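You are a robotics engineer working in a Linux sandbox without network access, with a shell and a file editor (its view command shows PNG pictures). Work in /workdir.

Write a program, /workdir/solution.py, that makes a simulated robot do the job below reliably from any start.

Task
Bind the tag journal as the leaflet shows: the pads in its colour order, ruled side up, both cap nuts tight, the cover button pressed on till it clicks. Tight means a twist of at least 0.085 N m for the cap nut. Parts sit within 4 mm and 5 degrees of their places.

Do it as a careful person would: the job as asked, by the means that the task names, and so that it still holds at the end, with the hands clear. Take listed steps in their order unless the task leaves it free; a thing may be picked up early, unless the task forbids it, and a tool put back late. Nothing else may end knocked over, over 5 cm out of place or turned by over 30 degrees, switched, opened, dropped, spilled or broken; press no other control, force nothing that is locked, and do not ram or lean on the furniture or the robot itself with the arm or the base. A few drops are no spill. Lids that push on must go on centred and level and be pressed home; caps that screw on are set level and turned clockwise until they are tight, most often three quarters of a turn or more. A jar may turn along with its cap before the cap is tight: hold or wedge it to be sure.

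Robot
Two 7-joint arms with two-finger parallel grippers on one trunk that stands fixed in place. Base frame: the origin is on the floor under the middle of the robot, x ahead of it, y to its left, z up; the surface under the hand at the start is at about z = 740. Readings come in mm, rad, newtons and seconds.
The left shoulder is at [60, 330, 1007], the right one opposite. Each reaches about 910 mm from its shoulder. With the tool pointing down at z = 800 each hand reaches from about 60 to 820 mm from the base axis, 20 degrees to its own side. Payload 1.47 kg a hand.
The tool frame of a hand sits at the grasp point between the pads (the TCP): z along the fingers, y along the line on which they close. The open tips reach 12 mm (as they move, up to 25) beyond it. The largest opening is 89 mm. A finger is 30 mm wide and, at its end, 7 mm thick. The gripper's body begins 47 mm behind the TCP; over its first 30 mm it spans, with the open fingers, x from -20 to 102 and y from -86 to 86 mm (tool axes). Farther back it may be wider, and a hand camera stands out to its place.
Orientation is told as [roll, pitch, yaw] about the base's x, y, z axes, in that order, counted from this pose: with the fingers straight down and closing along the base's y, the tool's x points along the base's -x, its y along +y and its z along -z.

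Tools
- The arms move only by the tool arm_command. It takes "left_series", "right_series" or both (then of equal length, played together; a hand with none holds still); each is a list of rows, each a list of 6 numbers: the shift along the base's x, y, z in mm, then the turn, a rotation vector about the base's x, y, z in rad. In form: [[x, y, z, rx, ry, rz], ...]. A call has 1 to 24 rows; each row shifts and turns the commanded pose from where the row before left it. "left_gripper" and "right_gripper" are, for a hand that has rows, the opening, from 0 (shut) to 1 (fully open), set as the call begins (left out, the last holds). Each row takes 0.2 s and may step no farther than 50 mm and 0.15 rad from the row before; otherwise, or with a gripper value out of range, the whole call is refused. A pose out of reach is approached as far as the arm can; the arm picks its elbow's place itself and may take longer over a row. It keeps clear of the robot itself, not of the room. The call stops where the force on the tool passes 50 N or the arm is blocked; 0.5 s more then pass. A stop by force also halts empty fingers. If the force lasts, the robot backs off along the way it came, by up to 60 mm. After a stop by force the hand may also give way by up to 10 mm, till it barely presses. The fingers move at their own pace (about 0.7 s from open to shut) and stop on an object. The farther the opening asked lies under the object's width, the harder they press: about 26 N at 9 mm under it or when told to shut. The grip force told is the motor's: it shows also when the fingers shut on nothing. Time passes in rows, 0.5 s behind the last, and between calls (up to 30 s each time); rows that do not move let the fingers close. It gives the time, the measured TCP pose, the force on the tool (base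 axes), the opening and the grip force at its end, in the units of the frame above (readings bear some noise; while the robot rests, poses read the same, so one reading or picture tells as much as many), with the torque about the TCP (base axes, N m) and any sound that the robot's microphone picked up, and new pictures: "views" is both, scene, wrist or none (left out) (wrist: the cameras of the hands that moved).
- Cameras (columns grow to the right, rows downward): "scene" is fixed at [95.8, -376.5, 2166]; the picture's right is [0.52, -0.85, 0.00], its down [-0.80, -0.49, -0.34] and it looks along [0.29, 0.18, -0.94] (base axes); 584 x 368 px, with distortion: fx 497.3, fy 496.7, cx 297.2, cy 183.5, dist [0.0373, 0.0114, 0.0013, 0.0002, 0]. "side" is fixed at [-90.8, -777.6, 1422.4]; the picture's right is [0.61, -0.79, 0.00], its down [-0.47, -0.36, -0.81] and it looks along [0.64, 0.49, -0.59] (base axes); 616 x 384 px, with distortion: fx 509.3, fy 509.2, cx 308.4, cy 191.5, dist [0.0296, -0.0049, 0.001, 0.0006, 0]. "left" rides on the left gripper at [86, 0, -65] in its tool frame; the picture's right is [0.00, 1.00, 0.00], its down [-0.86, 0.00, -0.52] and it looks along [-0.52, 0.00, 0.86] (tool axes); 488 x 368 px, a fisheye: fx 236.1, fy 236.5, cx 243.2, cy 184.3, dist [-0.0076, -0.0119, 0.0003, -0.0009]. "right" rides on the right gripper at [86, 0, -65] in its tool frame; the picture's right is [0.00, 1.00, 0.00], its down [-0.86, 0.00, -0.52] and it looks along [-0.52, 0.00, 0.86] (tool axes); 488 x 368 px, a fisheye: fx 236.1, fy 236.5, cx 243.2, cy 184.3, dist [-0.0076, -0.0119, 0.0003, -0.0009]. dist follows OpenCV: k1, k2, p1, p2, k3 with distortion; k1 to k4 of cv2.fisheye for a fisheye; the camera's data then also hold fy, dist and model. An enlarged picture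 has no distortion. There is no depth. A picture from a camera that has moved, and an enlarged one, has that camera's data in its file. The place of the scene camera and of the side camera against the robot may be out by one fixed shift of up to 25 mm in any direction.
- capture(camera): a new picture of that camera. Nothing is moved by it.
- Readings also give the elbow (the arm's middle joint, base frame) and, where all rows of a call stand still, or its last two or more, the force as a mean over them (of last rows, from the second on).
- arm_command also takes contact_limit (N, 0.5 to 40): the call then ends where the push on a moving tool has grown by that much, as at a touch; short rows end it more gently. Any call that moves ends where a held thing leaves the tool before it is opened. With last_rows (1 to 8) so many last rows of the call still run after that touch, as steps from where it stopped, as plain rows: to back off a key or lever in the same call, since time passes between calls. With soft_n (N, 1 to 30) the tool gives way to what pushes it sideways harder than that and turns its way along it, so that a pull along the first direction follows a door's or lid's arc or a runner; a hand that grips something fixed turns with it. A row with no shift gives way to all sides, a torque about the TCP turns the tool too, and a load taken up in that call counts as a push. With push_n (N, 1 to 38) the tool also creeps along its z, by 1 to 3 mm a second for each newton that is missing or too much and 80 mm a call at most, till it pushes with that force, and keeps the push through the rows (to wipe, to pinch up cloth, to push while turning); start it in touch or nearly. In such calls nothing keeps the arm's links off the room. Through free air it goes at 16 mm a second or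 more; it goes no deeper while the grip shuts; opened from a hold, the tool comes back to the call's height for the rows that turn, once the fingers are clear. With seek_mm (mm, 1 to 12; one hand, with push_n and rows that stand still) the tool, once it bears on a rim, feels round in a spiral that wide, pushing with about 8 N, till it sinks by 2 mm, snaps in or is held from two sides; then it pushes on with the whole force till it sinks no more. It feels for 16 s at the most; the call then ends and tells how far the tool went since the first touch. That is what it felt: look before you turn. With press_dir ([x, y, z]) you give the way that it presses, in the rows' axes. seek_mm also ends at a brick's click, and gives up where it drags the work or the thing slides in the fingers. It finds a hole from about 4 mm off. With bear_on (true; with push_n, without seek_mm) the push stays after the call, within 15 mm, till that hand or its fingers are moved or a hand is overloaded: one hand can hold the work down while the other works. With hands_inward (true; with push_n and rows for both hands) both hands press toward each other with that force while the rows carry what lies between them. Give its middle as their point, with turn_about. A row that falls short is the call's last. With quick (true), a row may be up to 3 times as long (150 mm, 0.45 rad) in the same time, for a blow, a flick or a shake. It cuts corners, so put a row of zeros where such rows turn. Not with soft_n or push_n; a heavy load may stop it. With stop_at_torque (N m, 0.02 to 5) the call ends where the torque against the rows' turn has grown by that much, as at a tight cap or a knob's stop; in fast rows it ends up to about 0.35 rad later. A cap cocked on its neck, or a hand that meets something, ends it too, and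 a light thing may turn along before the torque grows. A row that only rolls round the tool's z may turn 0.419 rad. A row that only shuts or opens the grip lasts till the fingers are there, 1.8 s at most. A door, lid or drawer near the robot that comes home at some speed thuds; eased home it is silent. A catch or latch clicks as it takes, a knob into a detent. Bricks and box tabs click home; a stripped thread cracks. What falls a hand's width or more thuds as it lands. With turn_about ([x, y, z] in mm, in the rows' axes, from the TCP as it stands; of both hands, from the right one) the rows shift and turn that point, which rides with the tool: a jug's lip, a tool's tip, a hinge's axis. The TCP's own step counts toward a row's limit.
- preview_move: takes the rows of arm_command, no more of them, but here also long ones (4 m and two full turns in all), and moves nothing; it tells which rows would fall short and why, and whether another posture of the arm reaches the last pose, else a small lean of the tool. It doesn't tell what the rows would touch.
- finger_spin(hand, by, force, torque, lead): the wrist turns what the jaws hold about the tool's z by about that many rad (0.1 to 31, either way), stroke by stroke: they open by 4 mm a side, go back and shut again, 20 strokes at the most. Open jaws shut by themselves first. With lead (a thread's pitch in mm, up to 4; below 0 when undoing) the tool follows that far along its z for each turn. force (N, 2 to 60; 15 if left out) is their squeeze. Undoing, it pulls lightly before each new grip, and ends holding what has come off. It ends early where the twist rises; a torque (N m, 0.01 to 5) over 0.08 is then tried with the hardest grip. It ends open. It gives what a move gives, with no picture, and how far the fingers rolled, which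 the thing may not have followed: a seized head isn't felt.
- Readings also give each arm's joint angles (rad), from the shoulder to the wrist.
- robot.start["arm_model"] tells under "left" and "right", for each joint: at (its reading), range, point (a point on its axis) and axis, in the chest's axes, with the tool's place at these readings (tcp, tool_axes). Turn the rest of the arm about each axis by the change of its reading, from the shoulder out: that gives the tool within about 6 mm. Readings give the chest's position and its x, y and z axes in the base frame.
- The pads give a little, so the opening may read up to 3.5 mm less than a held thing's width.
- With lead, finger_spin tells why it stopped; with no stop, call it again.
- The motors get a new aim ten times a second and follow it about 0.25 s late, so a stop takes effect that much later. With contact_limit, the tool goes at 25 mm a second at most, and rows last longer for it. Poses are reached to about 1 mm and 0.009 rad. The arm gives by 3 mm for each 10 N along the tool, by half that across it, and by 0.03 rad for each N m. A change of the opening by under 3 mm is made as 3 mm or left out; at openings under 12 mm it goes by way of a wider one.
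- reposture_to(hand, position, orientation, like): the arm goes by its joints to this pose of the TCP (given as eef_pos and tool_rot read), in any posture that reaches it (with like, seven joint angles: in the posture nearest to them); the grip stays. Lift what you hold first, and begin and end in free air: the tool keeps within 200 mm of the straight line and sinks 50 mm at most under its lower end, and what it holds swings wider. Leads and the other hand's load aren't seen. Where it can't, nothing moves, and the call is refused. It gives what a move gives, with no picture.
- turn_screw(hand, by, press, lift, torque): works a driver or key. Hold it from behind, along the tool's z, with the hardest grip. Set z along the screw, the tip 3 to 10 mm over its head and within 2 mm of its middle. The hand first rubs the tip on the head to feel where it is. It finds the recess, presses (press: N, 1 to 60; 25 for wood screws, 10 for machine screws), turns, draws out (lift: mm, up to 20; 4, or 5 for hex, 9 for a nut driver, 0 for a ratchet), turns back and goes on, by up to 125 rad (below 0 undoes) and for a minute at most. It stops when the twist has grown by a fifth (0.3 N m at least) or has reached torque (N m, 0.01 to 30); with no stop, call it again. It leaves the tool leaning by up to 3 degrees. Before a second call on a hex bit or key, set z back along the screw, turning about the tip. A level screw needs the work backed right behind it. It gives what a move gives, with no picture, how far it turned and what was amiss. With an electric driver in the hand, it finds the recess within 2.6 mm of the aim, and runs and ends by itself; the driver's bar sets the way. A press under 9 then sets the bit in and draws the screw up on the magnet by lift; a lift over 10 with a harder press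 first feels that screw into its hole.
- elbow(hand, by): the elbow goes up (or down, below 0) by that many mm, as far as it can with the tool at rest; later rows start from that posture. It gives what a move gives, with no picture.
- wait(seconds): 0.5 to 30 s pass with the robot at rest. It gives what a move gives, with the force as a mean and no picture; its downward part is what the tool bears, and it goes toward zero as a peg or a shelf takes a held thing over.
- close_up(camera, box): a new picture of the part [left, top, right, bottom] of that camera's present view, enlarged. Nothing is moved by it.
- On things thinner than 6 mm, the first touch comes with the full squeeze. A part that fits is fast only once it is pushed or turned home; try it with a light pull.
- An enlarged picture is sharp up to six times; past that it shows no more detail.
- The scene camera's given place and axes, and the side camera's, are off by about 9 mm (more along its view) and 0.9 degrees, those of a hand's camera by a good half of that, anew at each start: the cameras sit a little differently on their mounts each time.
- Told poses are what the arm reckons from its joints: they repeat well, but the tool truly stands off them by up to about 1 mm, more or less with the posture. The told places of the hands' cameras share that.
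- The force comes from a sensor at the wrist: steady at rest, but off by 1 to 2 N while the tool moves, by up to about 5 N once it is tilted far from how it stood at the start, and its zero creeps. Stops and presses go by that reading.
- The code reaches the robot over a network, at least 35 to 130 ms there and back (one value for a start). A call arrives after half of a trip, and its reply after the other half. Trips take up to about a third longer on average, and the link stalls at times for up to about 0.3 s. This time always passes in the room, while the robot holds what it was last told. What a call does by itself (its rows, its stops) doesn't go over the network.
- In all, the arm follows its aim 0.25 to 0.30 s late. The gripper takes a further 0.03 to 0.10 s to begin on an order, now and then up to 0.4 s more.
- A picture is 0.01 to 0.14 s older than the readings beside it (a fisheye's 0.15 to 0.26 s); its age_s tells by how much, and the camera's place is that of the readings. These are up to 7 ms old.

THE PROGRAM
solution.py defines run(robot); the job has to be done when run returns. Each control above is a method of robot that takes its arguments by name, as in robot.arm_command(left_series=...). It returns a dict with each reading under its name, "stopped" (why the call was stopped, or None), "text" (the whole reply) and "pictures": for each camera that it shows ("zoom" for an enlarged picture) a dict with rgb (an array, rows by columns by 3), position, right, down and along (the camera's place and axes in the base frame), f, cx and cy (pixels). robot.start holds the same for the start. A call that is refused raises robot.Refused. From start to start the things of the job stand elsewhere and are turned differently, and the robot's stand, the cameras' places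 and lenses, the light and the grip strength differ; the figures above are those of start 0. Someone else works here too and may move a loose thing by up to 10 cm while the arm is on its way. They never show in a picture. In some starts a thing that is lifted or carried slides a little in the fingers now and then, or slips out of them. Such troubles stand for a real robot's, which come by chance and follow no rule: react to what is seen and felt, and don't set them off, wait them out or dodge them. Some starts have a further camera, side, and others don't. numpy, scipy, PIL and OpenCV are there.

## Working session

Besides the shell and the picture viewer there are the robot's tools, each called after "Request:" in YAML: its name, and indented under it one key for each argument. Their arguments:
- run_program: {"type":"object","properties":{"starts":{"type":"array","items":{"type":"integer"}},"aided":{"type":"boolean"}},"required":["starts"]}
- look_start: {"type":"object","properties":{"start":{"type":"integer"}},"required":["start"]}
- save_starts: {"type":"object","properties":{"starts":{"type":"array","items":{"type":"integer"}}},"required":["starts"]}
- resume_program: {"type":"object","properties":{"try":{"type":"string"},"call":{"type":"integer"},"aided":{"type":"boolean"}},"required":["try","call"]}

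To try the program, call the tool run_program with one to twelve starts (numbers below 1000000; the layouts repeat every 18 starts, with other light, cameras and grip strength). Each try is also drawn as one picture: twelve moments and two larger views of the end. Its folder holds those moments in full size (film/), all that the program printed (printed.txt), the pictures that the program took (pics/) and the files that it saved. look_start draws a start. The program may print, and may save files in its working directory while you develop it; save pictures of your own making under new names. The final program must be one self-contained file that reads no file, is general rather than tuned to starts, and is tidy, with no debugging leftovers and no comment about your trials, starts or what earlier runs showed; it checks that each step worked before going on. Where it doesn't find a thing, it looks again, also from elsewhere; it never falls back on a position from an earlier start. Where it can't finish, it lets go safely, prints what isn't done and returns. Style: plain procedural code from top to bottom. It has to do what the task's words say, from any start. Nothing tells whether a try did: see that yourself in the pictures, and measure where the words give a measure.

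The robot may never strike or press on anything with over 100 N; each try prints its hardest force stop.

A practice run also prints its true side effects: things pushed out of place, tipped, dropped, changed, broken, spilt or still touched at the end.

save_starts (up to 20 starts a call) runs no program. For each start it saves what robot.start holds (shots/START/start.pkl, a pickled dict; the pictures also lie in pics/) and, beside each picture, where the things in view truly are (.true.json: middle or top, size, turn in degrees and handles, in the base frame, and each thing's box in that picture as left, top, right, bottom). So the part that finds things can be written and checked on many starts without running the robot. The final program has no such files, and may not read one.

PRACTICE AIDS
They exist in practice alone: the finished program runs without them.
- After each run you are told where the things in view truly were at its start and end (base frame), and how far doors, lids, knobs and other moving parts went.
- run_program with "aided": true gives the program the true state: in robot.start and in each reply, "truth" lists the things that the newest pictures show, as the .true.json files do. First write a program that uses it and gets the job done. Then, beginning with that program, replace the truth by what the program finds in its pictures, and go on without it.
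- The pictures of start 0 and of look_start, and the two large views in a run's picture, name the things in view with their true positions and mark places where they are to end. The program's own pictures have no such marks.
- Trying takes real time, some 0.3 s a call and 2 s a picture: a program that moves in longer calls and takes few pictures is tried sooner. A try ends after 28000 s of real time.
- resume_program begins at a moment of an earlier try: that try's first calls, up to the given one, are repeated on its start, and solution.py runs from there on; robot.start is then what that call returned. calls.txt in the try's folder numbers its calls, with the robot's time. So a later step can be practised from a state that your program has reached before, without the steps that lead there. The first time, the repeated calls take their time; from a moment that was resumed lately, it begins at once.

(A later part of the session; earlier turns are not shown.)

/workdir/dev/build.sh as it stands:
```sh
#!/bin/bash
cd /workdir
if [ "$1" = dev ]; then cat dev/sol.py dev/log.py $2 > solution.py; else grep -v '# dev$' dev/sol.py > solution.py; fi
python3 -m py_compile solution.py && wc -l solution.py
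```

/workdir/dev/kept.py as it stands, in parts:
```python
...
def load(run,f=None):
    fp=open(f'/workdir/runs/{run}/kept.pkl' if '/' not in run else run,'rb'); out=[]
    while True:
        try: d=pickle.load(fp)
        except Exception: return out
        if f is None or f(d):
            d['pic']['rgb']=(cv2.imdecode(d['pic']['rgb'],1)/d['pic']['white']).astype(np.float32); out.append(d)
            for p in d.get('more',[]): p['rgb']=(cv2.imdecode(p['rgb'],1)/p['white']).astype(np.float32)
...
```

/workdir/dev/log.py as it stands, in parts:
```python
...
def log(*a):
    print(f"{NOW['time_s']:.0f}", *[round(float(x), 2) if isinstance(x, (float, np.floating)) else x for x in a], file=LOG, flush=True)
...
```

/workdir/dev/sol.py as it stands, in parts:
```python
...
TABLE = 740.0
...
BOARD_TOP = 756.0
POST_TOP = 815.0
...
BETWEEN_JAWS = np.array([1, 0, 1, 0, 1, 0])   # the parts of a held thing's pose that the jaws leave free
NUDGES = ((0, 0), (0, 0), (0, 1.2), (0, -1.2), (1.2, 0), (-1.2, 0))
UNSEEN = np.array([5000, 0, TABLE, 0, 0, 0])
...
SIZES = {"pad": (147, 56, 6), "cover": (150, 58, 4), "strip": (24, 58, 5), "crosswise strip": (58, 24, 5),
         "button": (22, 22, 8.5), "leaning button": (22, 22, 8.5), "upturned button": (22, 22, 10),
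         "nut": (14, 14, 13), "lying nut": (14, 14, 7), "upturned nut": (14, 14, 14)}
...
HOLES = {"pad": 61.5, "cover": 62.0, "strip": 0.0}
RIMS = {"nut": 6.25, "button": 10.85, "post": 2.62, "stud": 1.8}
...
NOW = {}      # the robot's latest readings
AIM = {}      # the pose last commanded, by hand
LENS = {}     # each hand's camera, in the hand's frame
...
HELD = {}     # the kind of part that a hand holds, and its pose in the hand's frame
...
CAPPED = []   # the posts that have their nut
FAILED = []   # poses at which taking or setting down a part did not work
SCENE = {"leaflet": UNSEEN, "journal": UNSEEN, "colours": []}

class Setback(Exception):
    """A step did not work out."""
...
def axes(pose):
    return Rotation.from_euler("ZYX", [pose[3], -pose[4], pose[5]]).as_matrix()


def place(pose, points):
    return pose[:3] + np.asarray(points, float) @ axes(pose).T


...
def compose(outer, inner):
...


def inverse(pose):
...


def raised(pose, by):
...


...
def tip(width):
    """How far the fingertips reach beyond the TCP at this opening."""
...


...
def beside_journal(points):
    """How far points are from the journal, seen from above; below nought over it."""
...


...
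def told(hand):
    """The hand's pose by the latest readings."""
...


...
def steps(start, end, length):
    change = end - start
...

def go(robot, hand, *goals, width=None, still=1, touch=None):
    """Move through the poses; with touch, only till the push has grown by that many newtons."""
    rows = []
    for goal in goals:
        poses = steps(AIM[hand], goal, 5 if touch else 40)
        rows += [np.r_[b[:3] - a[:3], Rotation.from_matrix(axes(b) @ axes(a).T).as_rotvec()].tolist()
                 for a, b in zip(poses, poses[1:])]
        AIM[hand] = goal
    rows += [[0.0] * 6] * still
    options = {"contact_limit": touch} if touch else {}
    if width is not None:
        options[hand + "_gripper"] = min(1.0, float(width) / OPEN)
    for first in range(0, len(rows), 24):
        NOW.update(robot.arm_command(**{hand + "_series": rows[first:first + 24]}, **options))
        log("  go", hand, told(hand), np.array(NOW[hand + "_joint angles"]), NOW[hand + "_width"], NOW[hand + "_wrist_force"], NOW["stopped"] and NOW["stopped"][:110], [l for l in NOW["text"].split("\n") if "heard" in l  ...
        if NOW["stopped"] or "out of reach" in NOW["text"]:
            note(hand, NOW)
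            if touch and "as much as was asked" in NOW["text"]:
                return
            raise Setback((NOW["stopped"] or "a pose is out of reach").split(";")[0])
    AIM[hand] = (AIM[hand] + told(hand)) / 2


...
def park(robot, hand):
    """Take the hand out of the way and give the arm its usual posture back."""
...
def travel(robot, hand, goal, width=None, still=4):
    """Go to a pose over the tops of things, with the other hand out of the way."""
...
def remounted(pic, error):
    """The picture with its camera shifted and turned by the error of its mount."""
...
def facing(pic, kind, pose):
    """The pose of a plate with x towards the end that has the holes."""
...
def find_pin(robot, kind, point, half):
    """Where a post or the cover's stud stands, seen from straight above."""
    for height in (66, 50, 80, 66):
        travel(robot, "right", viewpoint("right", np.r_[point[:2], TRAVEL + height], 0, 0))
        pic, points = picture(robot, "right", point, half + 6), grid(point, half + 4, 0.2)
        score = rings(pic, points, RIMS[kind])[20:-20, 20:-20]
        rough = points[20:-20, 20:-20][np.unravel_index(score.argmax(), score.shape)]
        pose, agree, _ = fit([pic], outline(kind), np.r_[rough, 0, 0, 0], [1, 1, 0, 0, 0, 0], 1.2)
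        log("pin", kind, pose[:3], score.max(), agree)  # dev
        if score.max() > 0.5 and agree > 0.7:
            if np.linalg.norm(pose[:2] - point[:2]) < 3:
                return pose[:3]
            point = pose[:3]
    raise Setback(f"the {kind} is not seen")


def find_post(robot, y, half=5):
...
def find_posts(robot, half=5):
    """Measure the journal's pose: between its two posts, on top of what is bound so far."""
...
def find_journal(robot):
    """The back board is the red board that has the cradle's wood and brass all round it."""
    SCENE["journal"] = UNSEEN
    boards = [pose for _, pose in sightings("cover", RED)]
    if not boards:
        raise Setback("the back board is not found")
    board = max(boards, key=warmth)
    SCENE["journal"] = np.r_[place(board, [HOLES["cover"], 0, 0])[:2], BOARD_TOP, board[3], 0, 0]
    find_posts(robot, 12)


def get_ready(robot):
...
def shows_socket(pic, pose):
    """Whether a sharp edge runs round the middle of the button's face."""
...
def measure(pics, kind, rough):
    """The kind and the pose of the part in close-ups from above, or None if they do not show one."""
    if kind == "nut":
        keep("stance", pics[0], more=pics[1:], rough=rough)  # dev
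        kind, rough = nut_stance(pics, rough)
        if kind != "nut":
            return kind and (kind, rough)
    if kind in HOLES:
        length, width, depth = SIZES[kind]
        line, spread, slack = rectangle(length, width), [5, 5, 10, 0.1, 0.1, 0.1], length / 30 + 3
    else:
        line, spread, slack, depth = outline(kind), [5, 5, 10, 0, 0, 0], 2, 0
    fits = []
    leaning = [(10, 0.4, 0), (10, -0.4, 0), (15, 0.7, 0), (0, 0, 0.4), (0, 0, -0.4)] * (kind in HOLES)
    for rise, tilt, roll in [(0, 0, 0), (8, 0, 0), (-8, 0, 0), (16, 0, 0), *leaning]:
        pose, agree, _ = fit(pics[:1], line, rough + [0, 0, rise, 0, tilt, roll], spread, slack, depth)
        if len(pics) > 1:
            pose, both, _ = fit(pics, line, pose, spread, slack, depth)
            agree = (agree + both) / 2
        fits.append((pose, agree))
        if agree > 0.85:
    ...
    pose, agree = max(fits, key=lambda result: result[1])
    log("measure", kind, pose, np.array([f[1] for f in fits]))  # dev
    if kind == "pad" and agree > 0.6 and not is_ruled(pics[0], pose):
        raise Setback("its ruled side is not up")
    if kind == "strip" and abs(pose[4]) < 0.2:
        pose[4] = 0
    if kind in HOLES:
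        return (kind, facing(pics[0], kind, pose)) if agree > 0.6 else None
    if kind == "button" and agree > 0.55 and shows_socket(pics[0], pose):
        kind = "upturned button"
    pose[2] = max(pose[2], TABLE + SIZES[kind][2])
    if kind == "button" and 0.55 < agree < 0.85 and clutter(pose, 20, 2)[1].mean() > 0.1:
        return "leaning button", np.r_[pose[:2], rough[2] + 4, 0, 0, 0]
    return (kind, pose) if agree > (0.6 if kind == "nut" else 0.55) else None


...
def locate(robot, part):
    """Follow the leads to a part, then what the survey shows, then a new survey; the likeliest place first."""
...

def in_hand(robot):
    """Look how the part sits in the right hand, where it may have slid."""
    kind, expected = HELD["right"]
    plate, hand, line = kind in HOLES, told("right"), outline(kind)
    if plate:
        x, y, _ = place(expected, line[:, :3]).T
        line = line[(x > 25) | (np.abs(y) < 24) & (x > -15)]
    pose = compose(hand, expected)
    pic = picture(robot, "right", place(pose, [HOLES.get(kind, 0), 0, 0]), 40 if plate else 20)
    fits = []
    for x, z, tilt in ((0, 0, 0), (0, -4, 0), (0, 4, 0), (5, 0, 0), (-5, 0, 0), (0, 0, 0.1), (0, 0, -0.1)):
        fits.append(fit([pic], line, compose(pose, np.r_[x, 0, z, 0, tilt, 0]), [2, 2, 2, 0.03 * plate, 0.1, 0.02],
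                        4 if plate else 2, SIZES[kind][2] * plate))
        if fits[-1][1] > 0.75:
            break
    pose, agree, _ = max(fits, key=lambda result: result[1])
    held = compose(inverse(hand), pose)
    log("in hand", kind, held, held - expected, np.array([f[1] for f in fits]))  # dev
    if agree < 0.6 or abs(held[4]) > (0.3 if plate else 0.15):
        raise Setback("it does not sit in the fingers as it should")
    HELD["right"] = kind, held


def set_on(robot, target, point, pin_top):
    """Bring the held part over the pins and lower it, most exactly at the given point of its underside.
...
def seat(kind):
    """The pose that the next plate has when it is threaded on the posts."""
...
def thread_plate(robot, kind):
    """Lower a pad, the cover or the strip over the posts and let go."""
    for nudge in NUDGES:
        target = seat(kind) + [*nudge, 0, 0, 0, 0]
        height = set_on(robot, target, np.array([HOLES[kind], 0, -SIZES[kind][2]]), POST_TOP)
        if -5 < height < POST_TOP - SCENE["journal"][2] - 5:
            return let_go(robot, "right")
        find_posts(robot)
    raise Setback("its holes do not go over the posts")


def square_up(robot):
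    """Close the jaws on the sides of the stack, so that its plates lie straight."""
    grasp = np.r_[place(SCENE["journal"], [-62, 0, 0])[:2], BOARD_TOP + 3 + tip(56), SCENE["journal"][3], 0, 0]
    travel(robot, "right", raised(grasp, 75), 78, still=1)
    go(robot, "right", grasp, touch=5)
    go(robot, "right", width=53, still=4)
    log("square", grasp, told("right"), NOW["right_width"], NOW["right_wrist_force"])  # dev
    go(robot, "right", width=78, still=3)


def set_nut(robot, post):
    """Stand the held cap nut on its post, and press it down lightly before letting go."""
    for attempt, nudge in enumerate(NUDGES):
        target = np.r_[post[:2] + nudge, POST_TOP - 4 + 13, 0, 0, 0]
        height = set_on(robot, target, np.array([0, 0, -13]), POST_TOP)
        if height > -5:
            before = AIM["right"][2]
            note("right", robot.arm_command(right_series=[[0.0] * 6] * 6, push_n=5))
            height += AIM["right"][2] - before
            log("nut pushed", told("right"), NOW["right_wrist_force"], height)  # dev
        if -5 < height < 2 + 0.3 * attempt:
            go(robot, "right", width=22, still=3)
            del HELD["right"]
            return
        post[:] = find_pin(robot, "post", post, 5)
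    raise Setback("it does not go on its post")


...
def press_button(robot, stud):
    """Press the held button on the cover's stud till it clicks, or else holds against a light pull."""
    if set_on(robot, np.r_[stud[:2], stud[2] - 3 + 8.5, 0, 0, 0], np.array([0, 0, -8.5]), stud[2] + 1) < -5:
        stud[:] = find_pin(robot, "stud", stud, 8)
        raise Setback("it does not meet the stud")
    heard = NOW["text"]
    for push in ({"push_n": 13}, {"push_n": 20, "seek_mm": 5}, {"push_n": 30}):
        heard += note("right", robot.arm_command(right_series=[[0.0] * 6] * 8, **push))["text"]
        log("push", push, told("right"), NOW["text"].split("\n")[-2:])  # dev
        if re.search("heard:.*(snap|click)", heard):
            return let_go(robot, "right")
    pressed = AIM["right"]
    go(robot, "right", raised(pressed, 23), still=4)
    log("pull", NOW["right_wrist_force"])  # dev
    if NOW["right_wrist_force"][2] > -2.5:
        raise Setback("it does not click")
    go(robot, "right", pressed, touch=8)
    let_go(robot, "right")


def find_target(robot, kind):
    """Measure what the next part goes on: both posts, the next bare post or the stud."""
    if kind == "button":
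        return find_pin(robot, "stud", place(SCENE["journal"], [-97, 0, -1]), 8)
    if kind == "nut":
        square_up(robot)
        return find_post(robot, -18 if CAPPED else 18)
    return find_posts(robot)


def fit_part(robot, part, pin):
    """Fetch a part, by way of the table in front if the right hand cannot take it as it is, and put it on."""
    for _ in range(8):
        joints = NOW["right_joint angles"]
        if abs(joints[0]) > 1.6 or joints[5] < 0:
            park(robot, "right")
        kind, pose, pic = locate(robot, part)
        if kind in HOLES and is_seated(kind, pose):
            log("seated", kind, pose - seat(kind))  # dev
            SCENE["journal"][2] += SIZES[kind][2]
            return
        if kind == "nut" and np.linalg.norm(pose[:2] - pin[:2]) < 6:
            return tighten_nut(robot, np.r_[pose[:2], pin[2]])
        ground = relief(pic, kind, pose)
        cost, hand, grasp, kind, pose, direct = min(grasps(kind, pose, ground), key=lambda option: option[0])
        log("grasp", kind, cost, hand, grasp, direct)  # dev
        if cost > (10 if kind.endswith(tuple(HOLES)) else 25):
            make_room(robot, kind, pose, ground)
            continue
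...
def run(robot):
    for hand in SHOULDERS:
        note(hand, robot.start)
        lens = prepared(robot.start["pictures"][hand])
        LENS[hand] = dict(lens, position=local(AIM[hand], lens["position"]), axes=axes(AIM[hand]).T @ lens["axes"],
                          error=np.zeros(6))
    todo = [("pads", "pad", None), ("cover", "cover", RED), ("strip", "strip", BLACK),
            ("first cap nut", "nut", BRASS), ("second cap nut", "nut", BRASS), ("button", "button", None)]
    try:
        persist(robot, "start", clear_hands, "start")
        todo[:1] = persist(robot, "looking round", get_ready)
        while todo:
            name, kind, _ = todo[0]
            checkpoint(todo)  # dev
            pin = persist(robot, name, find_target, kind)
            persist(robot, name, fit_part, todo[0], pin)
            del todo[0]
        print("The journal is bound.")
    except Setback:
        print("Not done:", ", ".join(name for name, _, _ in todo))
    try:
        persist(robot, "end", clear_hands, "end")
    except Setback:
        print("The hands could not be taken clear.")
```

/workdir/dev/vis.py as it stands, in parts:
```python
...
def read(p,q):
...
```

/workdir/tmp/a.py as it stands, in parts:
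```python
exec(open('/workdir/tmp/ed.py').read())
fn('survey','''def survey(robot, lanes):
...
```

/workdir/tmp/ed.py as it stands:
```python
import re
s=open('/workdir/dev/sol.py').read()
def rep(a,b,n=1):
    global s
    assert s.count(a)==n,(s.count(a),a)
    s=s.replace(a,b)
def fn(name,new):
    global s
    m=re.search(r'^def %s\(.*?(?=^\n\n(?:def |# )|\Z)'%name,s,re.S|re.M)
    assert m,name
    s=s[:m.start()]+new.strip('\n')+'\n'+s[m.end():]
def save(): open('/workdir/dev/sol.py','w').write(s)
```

```bash
cd /workdir && ls runs/056_start4000/pics | sed -n 1,6p; cat runs/056_start4000/pics/$(ls runs/056_start4000/pics | grep json | sed -n 100p); sed -n 330,420p runs/056_start4000/calls.txt | awk '{printf "%s:%s:%s ", $1,$2,substr($4,1,3)}'
```

```text
000_left.json
000_left.png
000_right.json
000_right.png
000_scene.json
000_scene.png
{"position": [576.1, -61.0, 920.4], "right": [0.4647, -0.8854, 0.0005], "down": [-0.8472, -0.4444, 0.2912], "along": [-0.2576, -0.1357, -0.9567], "f": 236.1, "cx": 243.2, "cy": 184.3, "fy": 236.5, "dist": [-0.0076, -0.0119, 0.0003, -0.0009], "model": "fisheye", "age_s": 0.221}330:435.4:arm 331:435.5:clo 332:437.3:arm 333:437.4:clo 334:439.4:arm 335:439.5:clo 336:440.5:arm 337:441.6:arm 338:443.6:arm 339:443.7:clo 340:445.5:arm 341:445.6:clo 342:448.6:arm 343:450.8:arm 344:451.8:arm 345:453.2:arm 346:454.2:arm 347:455.6:arm 348:456.8:arm 349:459.1:rep 350:464.1:arm 351:464.2:cap 352:464.3:clo 353:467.3:arm 354:470.3:arm 355:471.9:arm 356:473.7:arm 357:475.1:arm 358:477.4:rep 359:482.4:arm 360:482.5:cap 361:485.6:arm 362:485.7:cap 363:487.8:arm 364:487.8:cap 365:488.0:clo 366:491.0:arm 367:493.8:arm 368:495.6:arm 369:497.6:arm 370:500.6:arm 371:500.6:clo 372:501.7:arm 373:502.7:arm 374:503.7:arm 375:504.7:arm 376:505.7:arm 377:506.8:arm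 378:508.8:arm 379:508.8:clo 380:510.6:arm 381:510.7:clo 382:512.8:arm 383:512.8:clo 384:513.9:arm 385:515.0:arm 386:517.0:arm 387:517.1:clo 388:518.9:arm 389:519.0:clo 390:521.0:arm 391:521.1:clo 392:522.1:arm 393:523.2:arm 394:525.2:arm 395:525.3:clo 396:527.1:arm 397:527.2:clo 398:529.2:arm 399:529.3:clo 400:530.4:arm 401:531.4:arm 402:534.2:arm 403:535.2:arm 404:536.6:arm 405:537.6:arm 406:538.8:arm 407:540.8:arm 408:540.9:cap 409:541.0:clo 410:543.1:arm 411:543.2:clo 412:545.0:arm 413:545.1:clo 414:550.5:arm 415:550.6:cap 416:550.8:clo 417:552.9:arm 418:555.7:arm 419:557.3:arm 420:561.3:arm 
```

```bash
cd /workdir && python3 - <<'E'
import json,glob,re
out=[]
for f in sorted(glob.glob('runs/056_start4000/pics/*.json'),key=lambda f:int(re.match(r'\d+',f.split('/')[-1]).group())):
    d=json.load(open(f)); p=d['position']
    if abs(p[2]-941)<18 and abs(p[0]-630)<25 and abs(p[1]+190)<45: out.append((f.split('/')[-1][:3],round(p[0]),round(p[1]),round(p[2])))
print(' '.join('%s:%d,%d,%d'%o for o in out[:150]))
E
ls runs/056_start4000/pics | grep png | sed -n 120,175p | tr '\n' ' '
```

```text
077:623,-213,940 079:621,-177,940 081:626,-178,924 083:625,-215,941 086:626,-179,940 104:624,-215,940 106:624,-179,941 114:625,-215,940 116:624,-179,940 123:625,-215,941 125:626,-179,941 139:625,-215,940 142:626,-179,940 157:626,-214,940 159:625,-178,941 170:626,-214,941 172:626,-179,940 180:625,-216,941 183:626,-179,940 201:626,-213,940 203:625,-178,940 217:626,-214,940 220:625,-178,941 226:627,-213,939 228:626,-178,940 239:626,-214,941 241:626,-178,941 269:626,-214,940 271:626,-178,940 273:624,-176,924 281:625,-213,940 283:623,-176,940 293:624,-212,940 295:624,-176,940 312:625,-212,941 314:624,-176,940 329:625,-211,940 332:623,-175,941 342:625,-213,940 344:622,-176,940 352:625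,-212,940 355:624,-176,941 363:625,-211,941 365:624,-175,941 371:626,-211,939 373:624,-175,939 380:625,-211,940 382:625,-175,940 422:626,-212,940 424:625,-176,940 430:626,-211,940 432:625,-176,940 439:626,-211,941 441:624,-175,941 455:626,-211,940 457:625,-175,940 475:626,-211,941 477:625,-175,940 486:626,-211,940 488:624,-175,941 494:627,-211,939 496:624,-176,941 514:626,-211,940 516:625,-175,940 533:626,-211,940 535:625,-175,940 546:626,-211,940 548:624,-175,940 554:627,-210,940 556:625,-175,941 569:626,-211,940 571:625,-175,940 588:625,-210,941 590:624,-174,941 600:625,-209,940 602:624,-175,941 611:626,-210,940 613:625,-174,941 619:626,-211,940 621:624,-175,941 630:627,-210,939 632:625,-174,941 643:627,-212,940 645:625,-175,940 667:627,-212,940 670:624,-175,941 677:627,-211,940 679:625,-175,940 685:627,-210,940 687:624,-174,940 694:628,-211,940 696:625,-176,941 702:626,-211,941 704:625,-174,940 715:627,-210,940 717:625,-175,940 738:626,-211,940 740:625,-176,940 747:627,-212,940 749:625,-175,941 758:627,-210,940 760:626,-175,940 773:627,-211,941 775:625,-175,940 792:627,-211,940 794:625,-175,940 800:627,-211,940 802:625,-175,941 812:627,-211,940 814:625,-175,940 832:627,-211,940 834:625,-175,940 872:628,-210,940 874:625,-175,941 884:627,-211,940 886:625,-175,940 892:627,-210,940 894:624,-173,940 997:627,-211,940 999:633,-206,924 100:625,-175,940 100:630,-170,924 101:633,-208,940 101:630,-170,940 102:632,-206,940 102:629,-170,941 103:632,-205,941 104:629,-170,941 104:633,-204,940 104:630,-169,940 105:634,-205,940 105:630,-168,940 108:633,-205,940 108:630,-168,940 109:634,-205,940 109:629,-169,941 109:633,-206,941 110:630,-170,940 116:633,-205,939 116:632,-202,925 117:630,-170,940 117:628,-166,924 117:633,-201,939 118:627,-167,941 118:633,-201,940 118:627,-166,940 123:632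,-201,941 123:627,-166,941 124:632,-201,940 125:628,-165,941
1282_zoom.png 1284_zoom.png 1289_zoom.png 1291_zoom.png 1301_right.png 1302_zoom.png 1305_zoom.png 1310_zoom.png 1317_zoom.png 1319_zoom.png 1321_zoom.png 1325_zoom.png 1327_zoom.png 1329_zoom.png 1333_zoom.png 1335_zoom.png 1337_zoom.png 1345_zoom.png 1347_zoom.png 1349_zoom.png 1357_zoom.png 1359_zoom.png 1361_zoom.png 1365_zoom.png 1367_zoom.png 136_right.png 1378_right.png 1379_zoom.png 137_zoom.png 1381_zoom.png 1386_zoom.png 1394_zoom.png 1396_zoom.png 1398_zoom.png 139_zoom.png 1402_zoom.png 1404_zoom.png 142_zoom.png 144_right.png 145_zoom.png 152_zoom.png 157_zoom.png 159_zoom.png 161_zoom.png 170_zoom.png 172_zoom.png 174_zoom.png 180_zoom.png 183_zoom.png 185_zoom.png 198_right.png 199_zoom.png 201_zoom.png 203_zoom.png 205_right.png 206_zoom.png 
```

```bash
cd /workdir && python3 - <<'E'
import glob,numpy as np
for r in sorted(glob.glob('runs/048_*')+glob.glob('runs/050_*')+glob.glob('runs/052_*')+glob.glob('runs/057_*')):
    J=[];dy=[];last=None
    for l in open(r+'/log.txt'):
        w=l.replace('[',' ').replace(']',' ').split()
        if len(w)>2 and w[1]=='journal': J.append(list(map(float,w[2:6])))
        if len(w)>2 and w[1]=='go':
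            prev,last=last,np.array(list(map(float,w[3:7])))
        if len(w)>2 and w[1]=='lower' and float(w[2])>20: dy.append(last-prev)
    J=np.array(J); d=J-J[0]
    print(r[5:],'dx %.1f..%.1f dy %.1f..%.1f dh %.2f..%.2f'%(d[:,0].min(),d[:,0].max(),d[:,1].min(),d[:,1].max(),d[:,3].min(),d[:,3].max()), np.round(np.mean(dy,0),2) if dy else '')
E
```

```text
048_start2016 dx 0.0..0.8 dy -0.2..0.8 dh -0.01..0.01 [ 0.23 -0.03 -8.05 -0.  ]
048_start2017 dx 0.0..0.7 dy -0.2..0.4 dh -0.01..0.01 
048_start2018 dx 0.0..0.7 dy -0.1..0.5 dh 0.00..0.00 [ 0.5  0.1 -7.5  0. ]
048_start2019 dx -0.0..0.7 dy -0.1..0.6 dh -0.01..0.01 [-0.2 -0.7 -7.6  0. ]
048_start2020 dx 0.0..0.8 dy -0.0..0.7 dh -0.01..0.01 [ 0.4  -0.28 -7.28  0.  ]
048_start2021 dx 0.0..0.8 dy -0.4..0.0 dh -0.01..0.01 [ 0.4  0.1 -7.4  0. ]
048_start2022 dx -0.1..0.7 dy -0.7..0.0 dh -0.01..0.01 
048_start2023 dx -0.2..0.4 dy -0.6..0.0 dh 0.00..0.01 
048_start2024 dx 0.0..0.8 dy -0.2..0.6 dh -0.01..0.01 [ 0.8  -0.15 -8.45  0.  ]
048_start2025 dx 0.0..0.9 dy -0.2..0.1 dh -0.01..0.01 
048_start2026 dx 0.0..0.6 dy -0.6..0.1 dh -0.01..0.01 
048_start2027 dx 0.0..0.6 dy -0.7..0.0 dh -0.01..-0.00 
050_start2028 dx -0.1..0.7 dy -0.5..0.3 dh -0.01..-0.00 
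050_start2029 dx 0.0..0.6 dy 0.0..0.9 dh 0.00..0.01 
050_start2030 dx 0.0..0.7 dy 0.0..0.3 dh -0.01..0.01 [ 0.  -0.3 -7.9  0. ]
050_start2031 dx 0.0..0.8 dy 0.0..0.9 dh -0.01..0.01 [-1.2  0.5 -5.7  0. ]
050_start2032 dx 0.0..0.6 dy -0.6..0.2 dh 0.00..0.02 
050_start2033 dx -0.2..0.6 dy 0.0..0.9 dh -0.02..0.00 [ 0.3  0.1 -7.5  0. ]
050_start3004 dx -0.1..0.8 dy -0.1..0.6 dh -0.01..0.00 [ 0.8 -0.3 -7.3  0. ]
050_start3013 dx -0.2..0.7 dy -0.2..0.7 dh -0.01..0.01 [ 0.37 -0.27 -7.77  0.  ]
050_start3015 dx 0.0..0.7 dy 0.0..0.7 dh 0.00..0.01 
050_start3016 dx 0.0..0.6 dy 0.0..0.6 dh -0.02..0.00 
050_start3017 dx 0.0..0.7 dy -0.2..0.5 dh -0.02..0.00 [ 0.1 -0.7 -8.   0. ]
050_start3020 dx -0.1..0.7 dy -0.2..0.3 dh 0.00..0.02 [ 0.3  0.2 -8.   0. ]
052_start1806 dx -0.1..0.7 dy -0.1..0.6 dh -0.01..0.01 [-0.2  0.3 -8.7  0. ]
052_start1807 dx 0.0..0.8 dy -0.2..0.0 dh -0.01..0.00 [ 0.   0.  -8.5  0. ]
052_start1808 dx -0.1..0.7 dy -0.2..0.6 dh -0.01..0.01 
052_start1809 dx 0.0..0.7 dy 0.0..0.6 dh 0.00..0.01 
052_start1810 dx -0.2..0.5 dy -0.3..0.2 dh 0.00..0.00 
052_start1811 dx 0.0..0.8 dy -0.7..0.0 dh -0.01..0.00 [ 0.3  0.2 -7.8  0. ]
052_start1812 dx 0.0..0.6 dy -0.0..0.7 dh -0.01..0.01 [ 0.51 -0.09 -7.4   0.  ]
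052_start1814 dx -0.1..0.8 dy -0.2..0.1 dh -0.01..0.01 
057_start4000 dx -0.1..0.7 dy 0.0..0.8 dh -0.01..0.01 [ 0.13  0.01 -7.12 -0.  ]
```

```bash
cd /workdir && python3 - <<'E'
exec(open('/workdir/tmp/ed.py').read())
rep('''poses = steps(AIM[hand], goal, 5 if touch else 40)''','''poses = steps(AIM[hand], goal, 3.5 if touch else 40)''')
rep('''    if kind in HOLES:
        return (kind, facing(pics[0], kind, pose)) if agree > 0.6 else None
    if kind == "button" and agree > 0.55 and shows_socket(pics[0], pose):
        kind = "upturned button"
    pose[2] = max(pose[2], TABLE + SIZES[kind][2])
''','''    if kind == "button" and agree > 0.55 and shows_socket(pics[0], pose):
        kind = "upturned button"
    pose[2] = max(pose[2], TABLE + SIZES[kind][2])
    if kind in HOLES:
        return (kind, facing(pics[0], kind, pose)) if agree > 0.6 else None
''')
rep('''SCENE = {"leaflet": UNSEEN, "journal": UNSEEN, "colours": []}''','''SCENE = {"leaflet": UNSEEN, "journal": UNSEEN, "cradle": UNSEEN, "colours": []}''')
rep('''    find_posts(robot, 12)
''','''    find_posts(robot, 12)
    SCENE["cradle"] = SCENE["journal"].copy()
''')
rep('''        raise Setback("it does not sit in the fingers as it should")
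    HELD["right"] = kind, held
''','''        raise Setback("it does not sit in the fingers as it should")
    HELD["right"] = kind, held
    if kind in ("pad", "cover") and agree > 0.75:
        true_up(held)
''')
rep('''def in_hand(robot):''','''def true_up(held):
    """Correct the right camera, and the places measured with it, by a plate that seems off the jaws' centre line."""
    lens = LENS["right"]
    looks = lens["looks"] + 1
    shift = -(held[1] + held[3] * (lens["position"][0] - held[0])) / looks
    change = np.r_[[0, shift, 0] @ lens["axes"], [0, 0, -held[3] / looks] @ lens["axes"]]
    LENS["right"] = dict(remounted(lens, change), error=lens["error"] + change, looks=looks)
    SCENE["journal"][1] += shift
    SCENE["cradle"][1] += shift
    log("true up", looks, shift)  # dev


def in_hand(robot):''')
rep('''error=np.zeros(6))''','''error=np.zeros(6), looks=0)''')
fn('set_on','''def bring_over(robot, target, point, pin_top):
    """Carry the held part to where the given point of its underside is a little above the pins."""
    kind, held = HELD["right"]
    above = compose(raised(target, pin_top + 15 - place(target, point)[2]), inverse(held * BETWEEN_JAWS))
    if kind in ("pad", "cover") and beside_journal(AIM["right"][:3]) > 0:
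        travel(robot, "right", above - np.r_[160 * axes(target)[:, 0], 0, 0, 0], still=0)
    travel(robot, "right", above)


def set_on(robot, target, point, pin_top):
    """Line the held part up with the pins, most exactly at the given point of its underside, and lower it.

    Gives how far above the target it comes to bear, or minus infinity if it meets nothing.
    """
    hover = raised(target, pin_top + 5 - place(target, point)[2])
    kind, held = HELD["right"][0], HELD["right"][1] * BETWEEN_JAWS
    if kind in RIMS:
        held = np.r_[place(held, point) - point, 0, 0, 0]
    for _ in range(5):
        go(robot, "right", compose(hover, inverse(held)))
        reached = compose(told("right"), held)
        miss = place(reached, point) - place(target, point)
        if np.linalg.norm(miss[:2]) < 0.35 and abs(reached[3] - target[3]) < 0.012:
            break
    log("line up", miss, reached[3:] - target[3:])  # dev
    go(robot, "right", raised(AIM["right"], -miss[2] - 5), still=0, touch=4)
    height = (place(compose(told("right"), held), point) - place(target, point))[2]
    log("lower", height, NOW["stopped"] is not None)  # dev
    return height if NOW["stopped"] else -np.inf
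''')
rep('''    for nudge in NUDGES:
        target = seat(kind) + [*nudge, 0, 0, 0, 0]
        height = set_on(robot, target, np.array([HOLES[kind], 0, -SIZES[kind][2]]), POST_TOP)
''','''    between_holes = np.array([HOLES[kind], 0, -SIZES[kind][2]])
    for nudge in NUDGES:
        bring_over(robot, seat(kind), between_holes, POST_TOP)
        in_hand(robot)
        height = set_on(robot, seat(kind) + [*nudge, 0, 0, 0, 0], between_holes, POST_TOP)
''')
rep('''        target = np.r_[post[:2] + nudge, POST_TOP - 4 + 13, 0, 0, 0]
        height = set_on(robot, target, np.array([0, 0, -13]), POST_TOP)
''','''        target, mouth = np.r_[post[:2] + nudge, POST_TOP - 4 + 13, 0, 0, 0], np.array([0, 0, -13])
        bring_over(robot, target, mouth, POST_TOP)
        in_hand(robot)
        height = set_on(robot, target, mouth, POST_TOP)
''')
rep('''    if set_on(robot, np.r_[stud[:2], stud[2] - 3 + 8.5, 0, 0, 0], np.array([0, 0, -8.5]), stud[2] + 1) < -5:
''','''    target, socket = np.r_[stud[:2], stud[2] - 3 + 8.5, 0, 0, 0], np.array([0, 0, -8.5])
    bring_over(robot, target, socket, stud[2] + 1)
    if set_on(robot, target, socket, stud[2] + 1) < -5:
''')
fn('square_up','''def is_astray():
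    """Whether the journal has ridden up out of its cradle."""
    off = SCENE["journal"] - SCENE["cradle"]
    return np.linalg.norm(off[:2]) > 2 or abs(off[3]) > 0.04


def square_up(robot):
    """Close the jaws on the sides of the stack, so that its plates lie straight, and ease it into its cradle."""
    grasp, home = (np.r_[place(pose, [-62, 0, 0])[:2], BOARD_TOP + 3 + tip(56), pose[3], 0, 0]
                   for pose in (SCENE["journal"], SCENE["cradle"]))
    travel(robot, "right", raised(grasp, 75), 78, still=1)
    go(robot, "right", grasp, touch=5)
    go(robot, "right", width=53, still=4)
    log("square", grasp, told("right"), NOW["right_width"], NOW["right_wrist_force"])  # dev
    if is_astray():
        go(robot, "right", np.r_[home[:2], AIM["right"][2], home[3:]], touch=15)
        SCENE["journal"][[0, 1, 3]] = SCENE["cradle"][[0, 1, 3]]
    go(robot, "right", width=78, still=3)
''')
fn('find_target','''def find_target(robot, kind):
    """Measure what the next part goes on: both posts, the next bare post or the stud."""
    if kind == "button":
        return find_pin(robot, "stud", place(SCENE["journal"], [-97, 0, -1]), 8)
    if kind == "nut":
        square_up(robot)
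        return find_post(robot, -18 if CAPPED else 18)
    find_posts(robot)
    if is_astray() and SCENE["journal"][2] > BOARD_TOP:
        square_up(robot)
        find_posts(robot)
''')
save()
E
sed -n '/^def find_posts/,/^def warmth/p;/^def persist/,/^def run/p' dev/sol.py
```

```text
def find_posts(robot, half=5):
    """Measure the journal's pose: between its two posts, on top of what is bound so far."""
    journal = SCENE["journal"]
    right, left = find_post(robot, -18, half), find_post(robot, 18, half)
    if abs(np.linalg.norm(left - right) - 36) > 1:
        raise Setback("the posts are not seen clearly")
    journal[:2] = (right + left)[:2] / 2
    journal[3] = np.arctan2(right[0] - left[0], left[1] - right[1])
    log("journal", journal, np.linalg.norm(left - right))  # dev


def warmth(pose):
def persist(robot, name, step, *arguments):
    """Try a step till it works, getting the hands clear after each setback."""
    LEADS.setdefault(name, [])
    for attempt in range(12):
        try:
            if attempt:
                clear_hands(robot, name)
            return step(robot, *arguments)
        except (Setback, robot.Refused, ValueError) as setback:
            print(f"{name}: {setback}")
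            log("SETBACK", name, setback)  # dev
    raise Setback(name)


def run(robot):
```

```bash
cd /workdir && python3 - <<'E'
exec(open('/workdir/tmp/ed.py').read())
fn('find_target','''def find_target(robot, kind):
    """Measure what the next part goes on: both posts, the next bare post or the stud."""
    if kind == "button":
        return find_pin(robot, "stud", place(SCENE["journal"], [-97, 0, -1]), 8)
    if not CAPPED:
        find_posts(robot)
    if kind == "nut":
        square_up(robot)
        return find_post(robot, -18 if CAPPED else 18)
''')
rep('''            park(robot, "right")
        kind, pose, pic = locate(robot, part)
''','''            park(robot, "right")
        if is_astray() and SCENE["journal"][2] > BOARD_TOP:
            square_up(robot)
            find_posts(robot)
        kind, pose, pic = locate(robot, part)
''')
rep('''            point = pose[:3]
    raise Setback(f"the {kind} is not seen")''','''            point = pose[:3]
        else:
            half = min(half + 4, 14)
    raise Setback(f"the {kind} is not seen")''')
rep('range(12):\n        try:','range(16):\n        try:')
save()
E
cat > dev/x_astray.py <<'E'

_find_target, COUNT = find_target, [0]
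RNG = np.random.default_rng()
def find_target(robot, kind):
    COUNT[0] += 1
    if COUNT[0] in (3, 6, 9, 10):
        j = SCENE["journal"]
        post = place(j, [0, 18 * RNG.choice([-1, 1]), 0])
        g = np.r_[post[:2], 809 + tip(5), 1.57, 0, 0]
        travel(robot, "right", raised(g, 30), 20)
        go(robot, "right", g, touch=5)
        go(robot, "right", width=0, still=5)
        d = np.r_[RNG.uniform(2, 7), RNG.uniform(-8, 8), 0, RNG.uniform(-0.15, 0.15), 0, 0]
        try:
            go(robot, "right", raised(g, 12), raised(g + d, 12), raised(g + d, 4), still=2)
        except Setback as e:
            log("astray", e)
        go(robot, "right", width=20, still=3)
        go(robot, "right", raised(g + d, 40))
        log("ASTRAY", d, [(t["name"], t["centre"], t["yaw"], t["tilt"]) for t in robot.capture(camera="scene").get("truth", []) if abs(t["centre"][1] - j[1]) < 30 and abs(t["centre"][0] - j[0] + 60) < 30][:2])
    return _find_target(robot, kind)
E
dev/build.sh dev
```

```text
1366 solution.py
```

Request:
run_program:
  starts: [4000,2016,2020,3013,1812,2032]
  aided: true

```text
start 4000: the program ran to its end; ended at 1031 s after 425 calls; force stops 0; side effects: none; picture: runs/058_start4000/film.png
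truly, at the start (base frame, mm): paper pad middle [434.0, 86.0, 757.0], turned -91.0 degrees; paper pad middle [531.0, -419.0, 757.0], turned -89.0 degrees; paper pad middle [438.0, -90.0, 757.0], turned -89.0 degrees; paper pad middle [434.0, 174.0, 757.0], turned -91.0 degrees; paper pad middle [533.0, -595.0, 757.0], turned -89.0 degrees; paper pad middle [532.0, -331.0, 757.0], turned -88.0 degrees; paper pad middle [434.0, -2.0, 757.0], turned -91.0 degrees; cover board middle [531.0, -507.0, 758.0], turned -89.0 degrees; binding strip middle [598.0, 190.0, 756.0], turned -75.0 degrees; cap nut middle [726.0, -51.0, 747.0], turned -33.0 degrees; cap nut middle [681.0, -376.0, 747.0], turned 147.0 degrees; cover button middle [768.0, -533.0, 746.0], turned -59.0 degrees; back board middle [565.0, -200.0, 783.0], turned -90.0 degrees; paper rest middle [528.0, -463.0, 747.0], turned -89.0 degrees; paper rest middle [432.0, 42.0, 747.0], turned -90.0 degrees; fittings board middle [697.0, -500.0, 743.0], turned -90.0 degrees
truly, at the end (base frame, mm): paper pad middle [566.0, -200.0, 759.0], turned -90.0 degrees; paper pad middle [566.0, -200.0, 765.0], turned -90.0 degrees; paper pad middle [566.0, -200.0, 771.0], turned -90.0 degrees; paper pad middle [566.0, -200.0, 777.0], turned -90.0 degrees; paper pad middle [565.0, -200.0, 783.0], turned -91.0 degrees; paper pad middle [565.0, -200.0, 789.0], turned -90.0 degrees; paper pad middle [566.0, -200.0, 795.0], turned -90.0 degrees; cover board middle [565.0, -200.0, 802.0], turned -91.0 degrees; binding strip middle [627.0, -200.0, 804.0], turned -89.0 degrees; cap nut middle [627.0, -218.0, 814.0], turned -155.0 degrees; cap nut middle [627.0, -182.0, 814.0], turned 138.0 degrees; cover button middle [530.0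, -199.0, 808.0], turned 18.0 degrees; paper rest middle [528.0, -463.0, 747.0], turned -89.0 degrees; fittings board middle [697.0, -500.0, 743.0], turned -90.0 degrees
The journal is bound.

start 2016: the program ran to its end; ended at 989 s after 408 calls; force stops 0; side effects: none; picture: runs/058_start2016/film.png
truly, at the start (base frame, mm): paper pad middle [437.0, 167.0, 757.0], turned -89.0 degrees; paper pad middle [467.0, -391.0, 757.0], turned -92.0 degrees; paper pad middle [449.0, -9.0, 757.0], turned -86.0 degrees; paper pad middle [433.0, 255.0, 757.0], turned -89.0 degrees; paper pad middle [460.0, -567.0, 757.0], turned -92.0 degrees; paper pad middle [472.0, -304.0, 757.0], turned -91.0 degrees; paper pad middle [441.0, 79.0, 757.0], turned -89.0 degrees; cover board middle [463.0, -479.0, 758.0], turned -92.0 degrees; binding strip middle [753.0, 178.0, 756.0], turned -126.0 degrees; cap nut middle [676.0, -216.0, 747.0], turned -22.0 degrees; cap nut middle [710.0, -657.0, 747.0], turned 145.0 degrees; cover button middle [747.0, -202.0, 746.0], turned -111.0 degrees; back board middle [565.0, -150.0, 783.0], turned -90.0 degrees; paper rest middle [438.0, 123.0, 747.0], turned -88.0 degrees; paper rest middle [462.0, -435.0, 747.0], turned -92.0 degrees; fittings board middle [732.0, 150.0, 747.0], turned -126.0 degrees
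truly, at the end (base frame, mm): paper pad middle [567.0, -149.0, 759.0], turned -90.0 degrees; paper pad middle [566.0, -149.0, 765.0], turned -90.0 degrees; paper pad middle [566.0, -149.0, 771.0], turned -91.0 degrees; paper pad middle [566.0, -149.0, 777.0], turned -91.0 degrees; paper pad middle [566.0, -149.0, 783.0], turned -91.0 degrees; paper pad middle [566.0, -149.0, 789.0], turned -91.0 degrees; paper pad middle [566.0, -149.0, 795.0], turned -91.0 degrees; cover board middle [566.0, -149.0, 802.0], turned -91.0 degrees; binding strip middle [627.0, -150.0, 804.0], turned -91.0 degrees; cap nut middle [627.0, -168.0, 814.0], turned -12.0 degrees; cap nut middle [628.0, -132.0, 814.0], turned -121.0 degrees; cover button middle [531.0, -148.0, 808.0], turned -156.0 degrees; paper rest middle [462.0, -435.0, 747.0], turned -92.0 degrees; fittings board middle [697.0, -450.0, 743.0], turned -90.0 degrees
The journal is bound.

start 2020: the program ran to its end; ended at 1049 s after 441 calls; force stops 0; side effects: none; picture: runs/058_start2020/film.png
truly, at the start (base frame, mm): paper pad middle [434.0, 86.0, 757.0], turned -91.0 degrees; paper pad middle [531.0, -419.0, 757.0], turned -89.0 degrees; paper pad middle [438.0, -90.0, 757.0], turned -89.0 degrees; paper pad middle [434.0, 174.0, 757.0], turned -91.0 degrees; paper pad middle [533.0, -595.0, 757.0], turned -89.0 degrees; paper pad middle [532.0, -331.0, 757.0], turned -88.0 degrees; paper pad middle [434.0, -2.0, 757.0], turned -91.0 degrees; cover board middle [531.0, -507.0, 758.0], turned -89.0 degrees; binding strip middle [598.0, 190.0, 756.0], turned -75.0 degrees; cap nut middle [726.0, -51.0, 747.0], turned -33.0 degrees; cap nut middle [681.0, -376.0, 747.0],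 turned 147.0 degrees; cover button middle [768.0, -533.0, 746.0], turned -59.0 degrees; back board middle [565.0, -200.0, 783.0], turned -90.0 degrees; paper rest middle [432.0, 42.0, 747.0], turned -90.0 degrees; fittings board middle [608.0, 156.0, 747.0], turned -75.0 degrees; paper rest middle [528.0, -463.0, 747.0], turned -89.0 degrees
truly, at the end (base frame, mm): paper pad middle [566.0, -199.0, 759.0], turned -90.0 degrees; paper pad middle [567.0, -198.0, 765.0], turned -91.0 degrees; paper pad middle [566.0, -199.0, 771.0], turned -90.0 degrees; paper pad middle [566.0, -198.0, 777.0], turned -90.0 degrees; paper pad middle [566.0, -199.0, 783.0], turned -90.0 degrees; paper pad middle [566.0, -199.0, 789.0], turned -90.0 degrees; paper pad middle [566.0, -199.0, 795.0], turned -90.0 degrees; cover board middle [566.0, -198.0, 802.0], turned -90.0 degrees; binding strip middle [628.0, -199.0, 804.0], turned -90.0 degrees; cap nut middle [628.0, -181.0, 814.0], turned -151.0 degrees; cap nut middle [628.0, -217.0, 814.0], turned 125.0 degrees; cover button middle [531.0, -198.0, 808.0], turned 22.0 degrees; paper rest middle [528.0, -463.0, 747.0], turned -89.0 degrees; fittings board middle [697.0, -500.0, 743.0], turned -90.0 degrees
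strip: the fingers did not close on it
The journal is bound.

start 3013: the program ran to its end; ended at 998 s after 422 calls; force stops 0; side effects: none; picture: runs/058_start3013/film.png
truly, at the start (base frame, mm): paper pad middle [493.0, 117.0, 757.0], turned -101.0 degrees; paper pad middle [492.0, -409.0, 757.0], turned -112.0 degrees; paper pad middle [467.0, -58.0, 757.0], turned -98.0 degrees; paper pad middle [507.0, 203.0, 757.0], turned -101.0 degrees; paper pad middle [425.0, -572.0, 757.0], turned -112.0 degrees; paper pad middle [528.0, -329.0, 757.0], turned -111.0 degrees; paper pad middle [478.0, 30.0, 757.0], turned -101.0 degrees; cover board middle [458.0, -491.0, 758.0], turned -112.0 degrees; binding strip middle [635.0, 40.0, 756.0], turned -61.0 degrees; cap nut middle [687.0, -197.0, 747.0], turned -116.0 degrees; cap nut middle [702.0, -99.0, 747.0], turned -156.0 degrees; cover button middle [668.0, -622.0, 750.0], turned -80.0 degrees; back board middle [565.0, -200.0, 783.0], turned -90.0 degrees; paper rest middle [484.0, 74.0, 747.0], turned -100.0 degrees; leaflet middle [869.0, -276.0, 873.0], turned -101.0 degrees; fittings board middle [652.0, 9.0, 747.0], turned -61.0 degrees
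truly, at the end (base frame, mm): paper pad middle [566.0, -200.0, 759.0], turned -90.0 degrees; paper pad middle [566.0, -199.0, 765.0], turned -90.0 degrees; paper pad middle [567.0, -199.0, 771.0], turned -90.0 degrees; paper pad middle [566.0, -200.0, 777.0], turned -90.0 degrees; paper pad middle [566.0, -200.0, 783.0], turned -90.0 degrees; paper pad middle [566.0, -200.0, 789.0], turned -90.0 degrees; paper pad middle [567.0, -200.0, 795.0], turned -90.0 degrees; cover board middle [566.0, -200.0, 802.0], turned -90.0 degrees; binding strip middle [627.0, -200.0, 804.0], turned -90.0 degrees; cap nut middle [628.0, -181.0, 814.0], turned -135.0 degrees; cap nut middle [628.0, -217.0, 814.0], turned 169.0 degrees; cover button middle [531.0, -199.0, 808.0], turned -151.0 degrees; paper rest middle [472.0, -449.0, 747.0], turned -112.0 degrees; fittings board middle [677.0, -539.0, 743.0], turned -80.0 degrees
pad 7: stopped in row 8 (right hand): the held thing left the tool
strip: stopped in row 6 (right hand): the held thing left the tool
The journal is bound.

start 1812: the program ran to its end; ended at 1047 s after 424 calls; force stops 0; side effects: none; picture: runs/058_start1812/film.png
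truly, at the start (base frame, mm): paper pad middle [496.0, 114.0, 757.0], turned -102.0 degrees; paper pad middle [478.0, -438.0, 757.0], turned -75.0 degrees; paper pad middle [467.0, -60.0, 757.0], turned -100.0 degrees; paper pad middle [512.0, 200.0, 757.0], turned -102.0 degrees; paper pad middle [524.0, -608.0, 757.0], turned -75.0 degrees; paper pad middle [457.0, -353.0, 757.0], turned -74.0 degrees; paper pad middle [479.0, 27.0, 757.0], turned -102.0 degrees; cover board middle [501.0, -523.0, 758.0], turned -75.0 degrees; binding strip middle [641.0, 19.0, 756.0], turned -81.0 degrees; cap nut middle [615.0, -43.0, 747.0], turned 95.0 degrees; cap nut middle [750.0, -361.0, 747.0], turned -62.0 degrees; cover button middle [686.0, -289.0, 746.0], turned -71.0 degrees; back board middle [565.0, -200.0, 783.0], turned -90.0 degrees; paper rest middle [486.0, 71.0, 747.0], turned -101.0 degrees; fittings board middle [647.0, -15.0, 747.0], turned -81.0 degrees; paper rest middle [486.0, -482.0, 747.0], turned -75.0 degrees
truly, at the end (base frame, mm): paper pad middle [566.0, -200.0, 759.0], turned -90.0 degrees; paper pad middle [566.0, -200.0, 765.0], turned -91.0 degrees; paper pad middle [566.0, -200.0, 771.0], turned -90.0 degrees; paper pad middle [566.0, -200.0, 777.0], turned -91.0 degrees; paper pad middle [566.0, -200.0, 783.0], turned -91.0 degrees; paper pad middle [566.0, -200.0, 789.0], turned -91.0 degrees; paper pad middle [566.0, -200.0, 795.0], turned -91.0 degrees; cover board middle [566.0, -200.0, 802.0], turned -91.0 degrees; binding strip middle [627.0, -201.0, 804.0], turned -90.0 degrees; cap nut middle [628.0, -182.0, 814.0], turned -148.0 degrees; cap nut middle [627.0, -218.0, 814.0], turned -37.0 degrees; cover button middle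 [531.0, -199.0, 808.0], turned -74.0 degrees; paper rest middle [486.0, -482.0, 747.0], turned -75.0 degrees; fittings board middle [697.0, -500.0, 743.0], turned -90.0 degrees
pad 1: stopped in row 5 (right hand): the held thing left the tool
pad 1: stopped in row 6 (right hand): the held thing left the tool
cover: stopped in row 4 (right hand): the held thing left the tool
The journal is bound.

start 2032: the program ran to its end; ended at 1023 s after 409 calls; force stops 0; side effects: none; picture: runs/058_start2032/film.png
truly, at the start (base frame, mm): paper pad middle [427.0, 165.0, 757.0], turned -73.0 degrees; paper pad middle [515.0, -373.0, 757.0], turned -100.0 degrees; paper pad middle [486.0, -1.0, 757.0], turned -71.0 degrees; paper pad middle [400.0, 248.0, 757.0], turned -73.0 degrees; paper pad middle [485.0, -547.0, 757.0], turned -100.0 degrees; paper pad middle [532.0, -287.0, 757.0], turned -99.0 degrees; paper pad middle [455.0, 81.0, 757.0], turned -73.0 degrees; cover board middle [499.0, -460.0, 758.0], turned -100.0 degrees; binding strip middle [663.0, 189.0, 756.0], turned -93.0 degrees; cap nut middle [604.0, -52.0, 747.0], turned 0.0 degrees; cap nut middle [676.0, -307.0, 747.0], turned 123.0 degrees; cover button middle [829.0, -435.0, 746.0], turned 21.0 degrees; back board middle [565.0, -150.0, 783.0], turned -90.0 degrees; paper rest middle [440.0, 122.0, 747.0], turned -72.0 degrees; fittings board middle [661.0, 154.0, 747.0], turned -93.0 degrees; paper rest middle [504.0, -416.0, 747.0], turned -100.0 degrees
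truly, at the end (base frame, mm): paper pad middle [566.0, -150.0, 759.0], turned -90.0 degrees; paper pad middle [566.0, -150.0, 765.0], turned -90.0 degrees; paper pad middle [566.0, -150.0, 771.0], turned -90.0 degrees; paper pad middle [566.0, -150.0, 777.0], turned -91.0 degrees; paper pad middle [567.0, -150.0, 783.0], turned -91.0 degrees; paper pad middle [566.0, -150.0, 789.0], turned -91.0 degrees; paper pad middle [567.0, -150.0, 795.0], turned -91.0 degrees; cover board middle [565.0, -150.0, 802.0], turned -91.0 degrees; binding strip middle [628.0, -151.0, 804.0], turned -91.0 degrees; cap nut middle [627.0, -168.0, 814.0], turned -82.0 degrees; cap nut middle [628.0, -132.0, 814.0], turned 105.0 degrees; cover button middle [530.0, -150.0, 808.0], turned 101.0 degrees; paper rest middle [504.0, -416.0, 747.0], turned -100.0 degrees; fittings board middle [697.0, -450.0, 743.0], turned -90.0 degrees
strip: the fingers did not close on it
The journal is bound.
```

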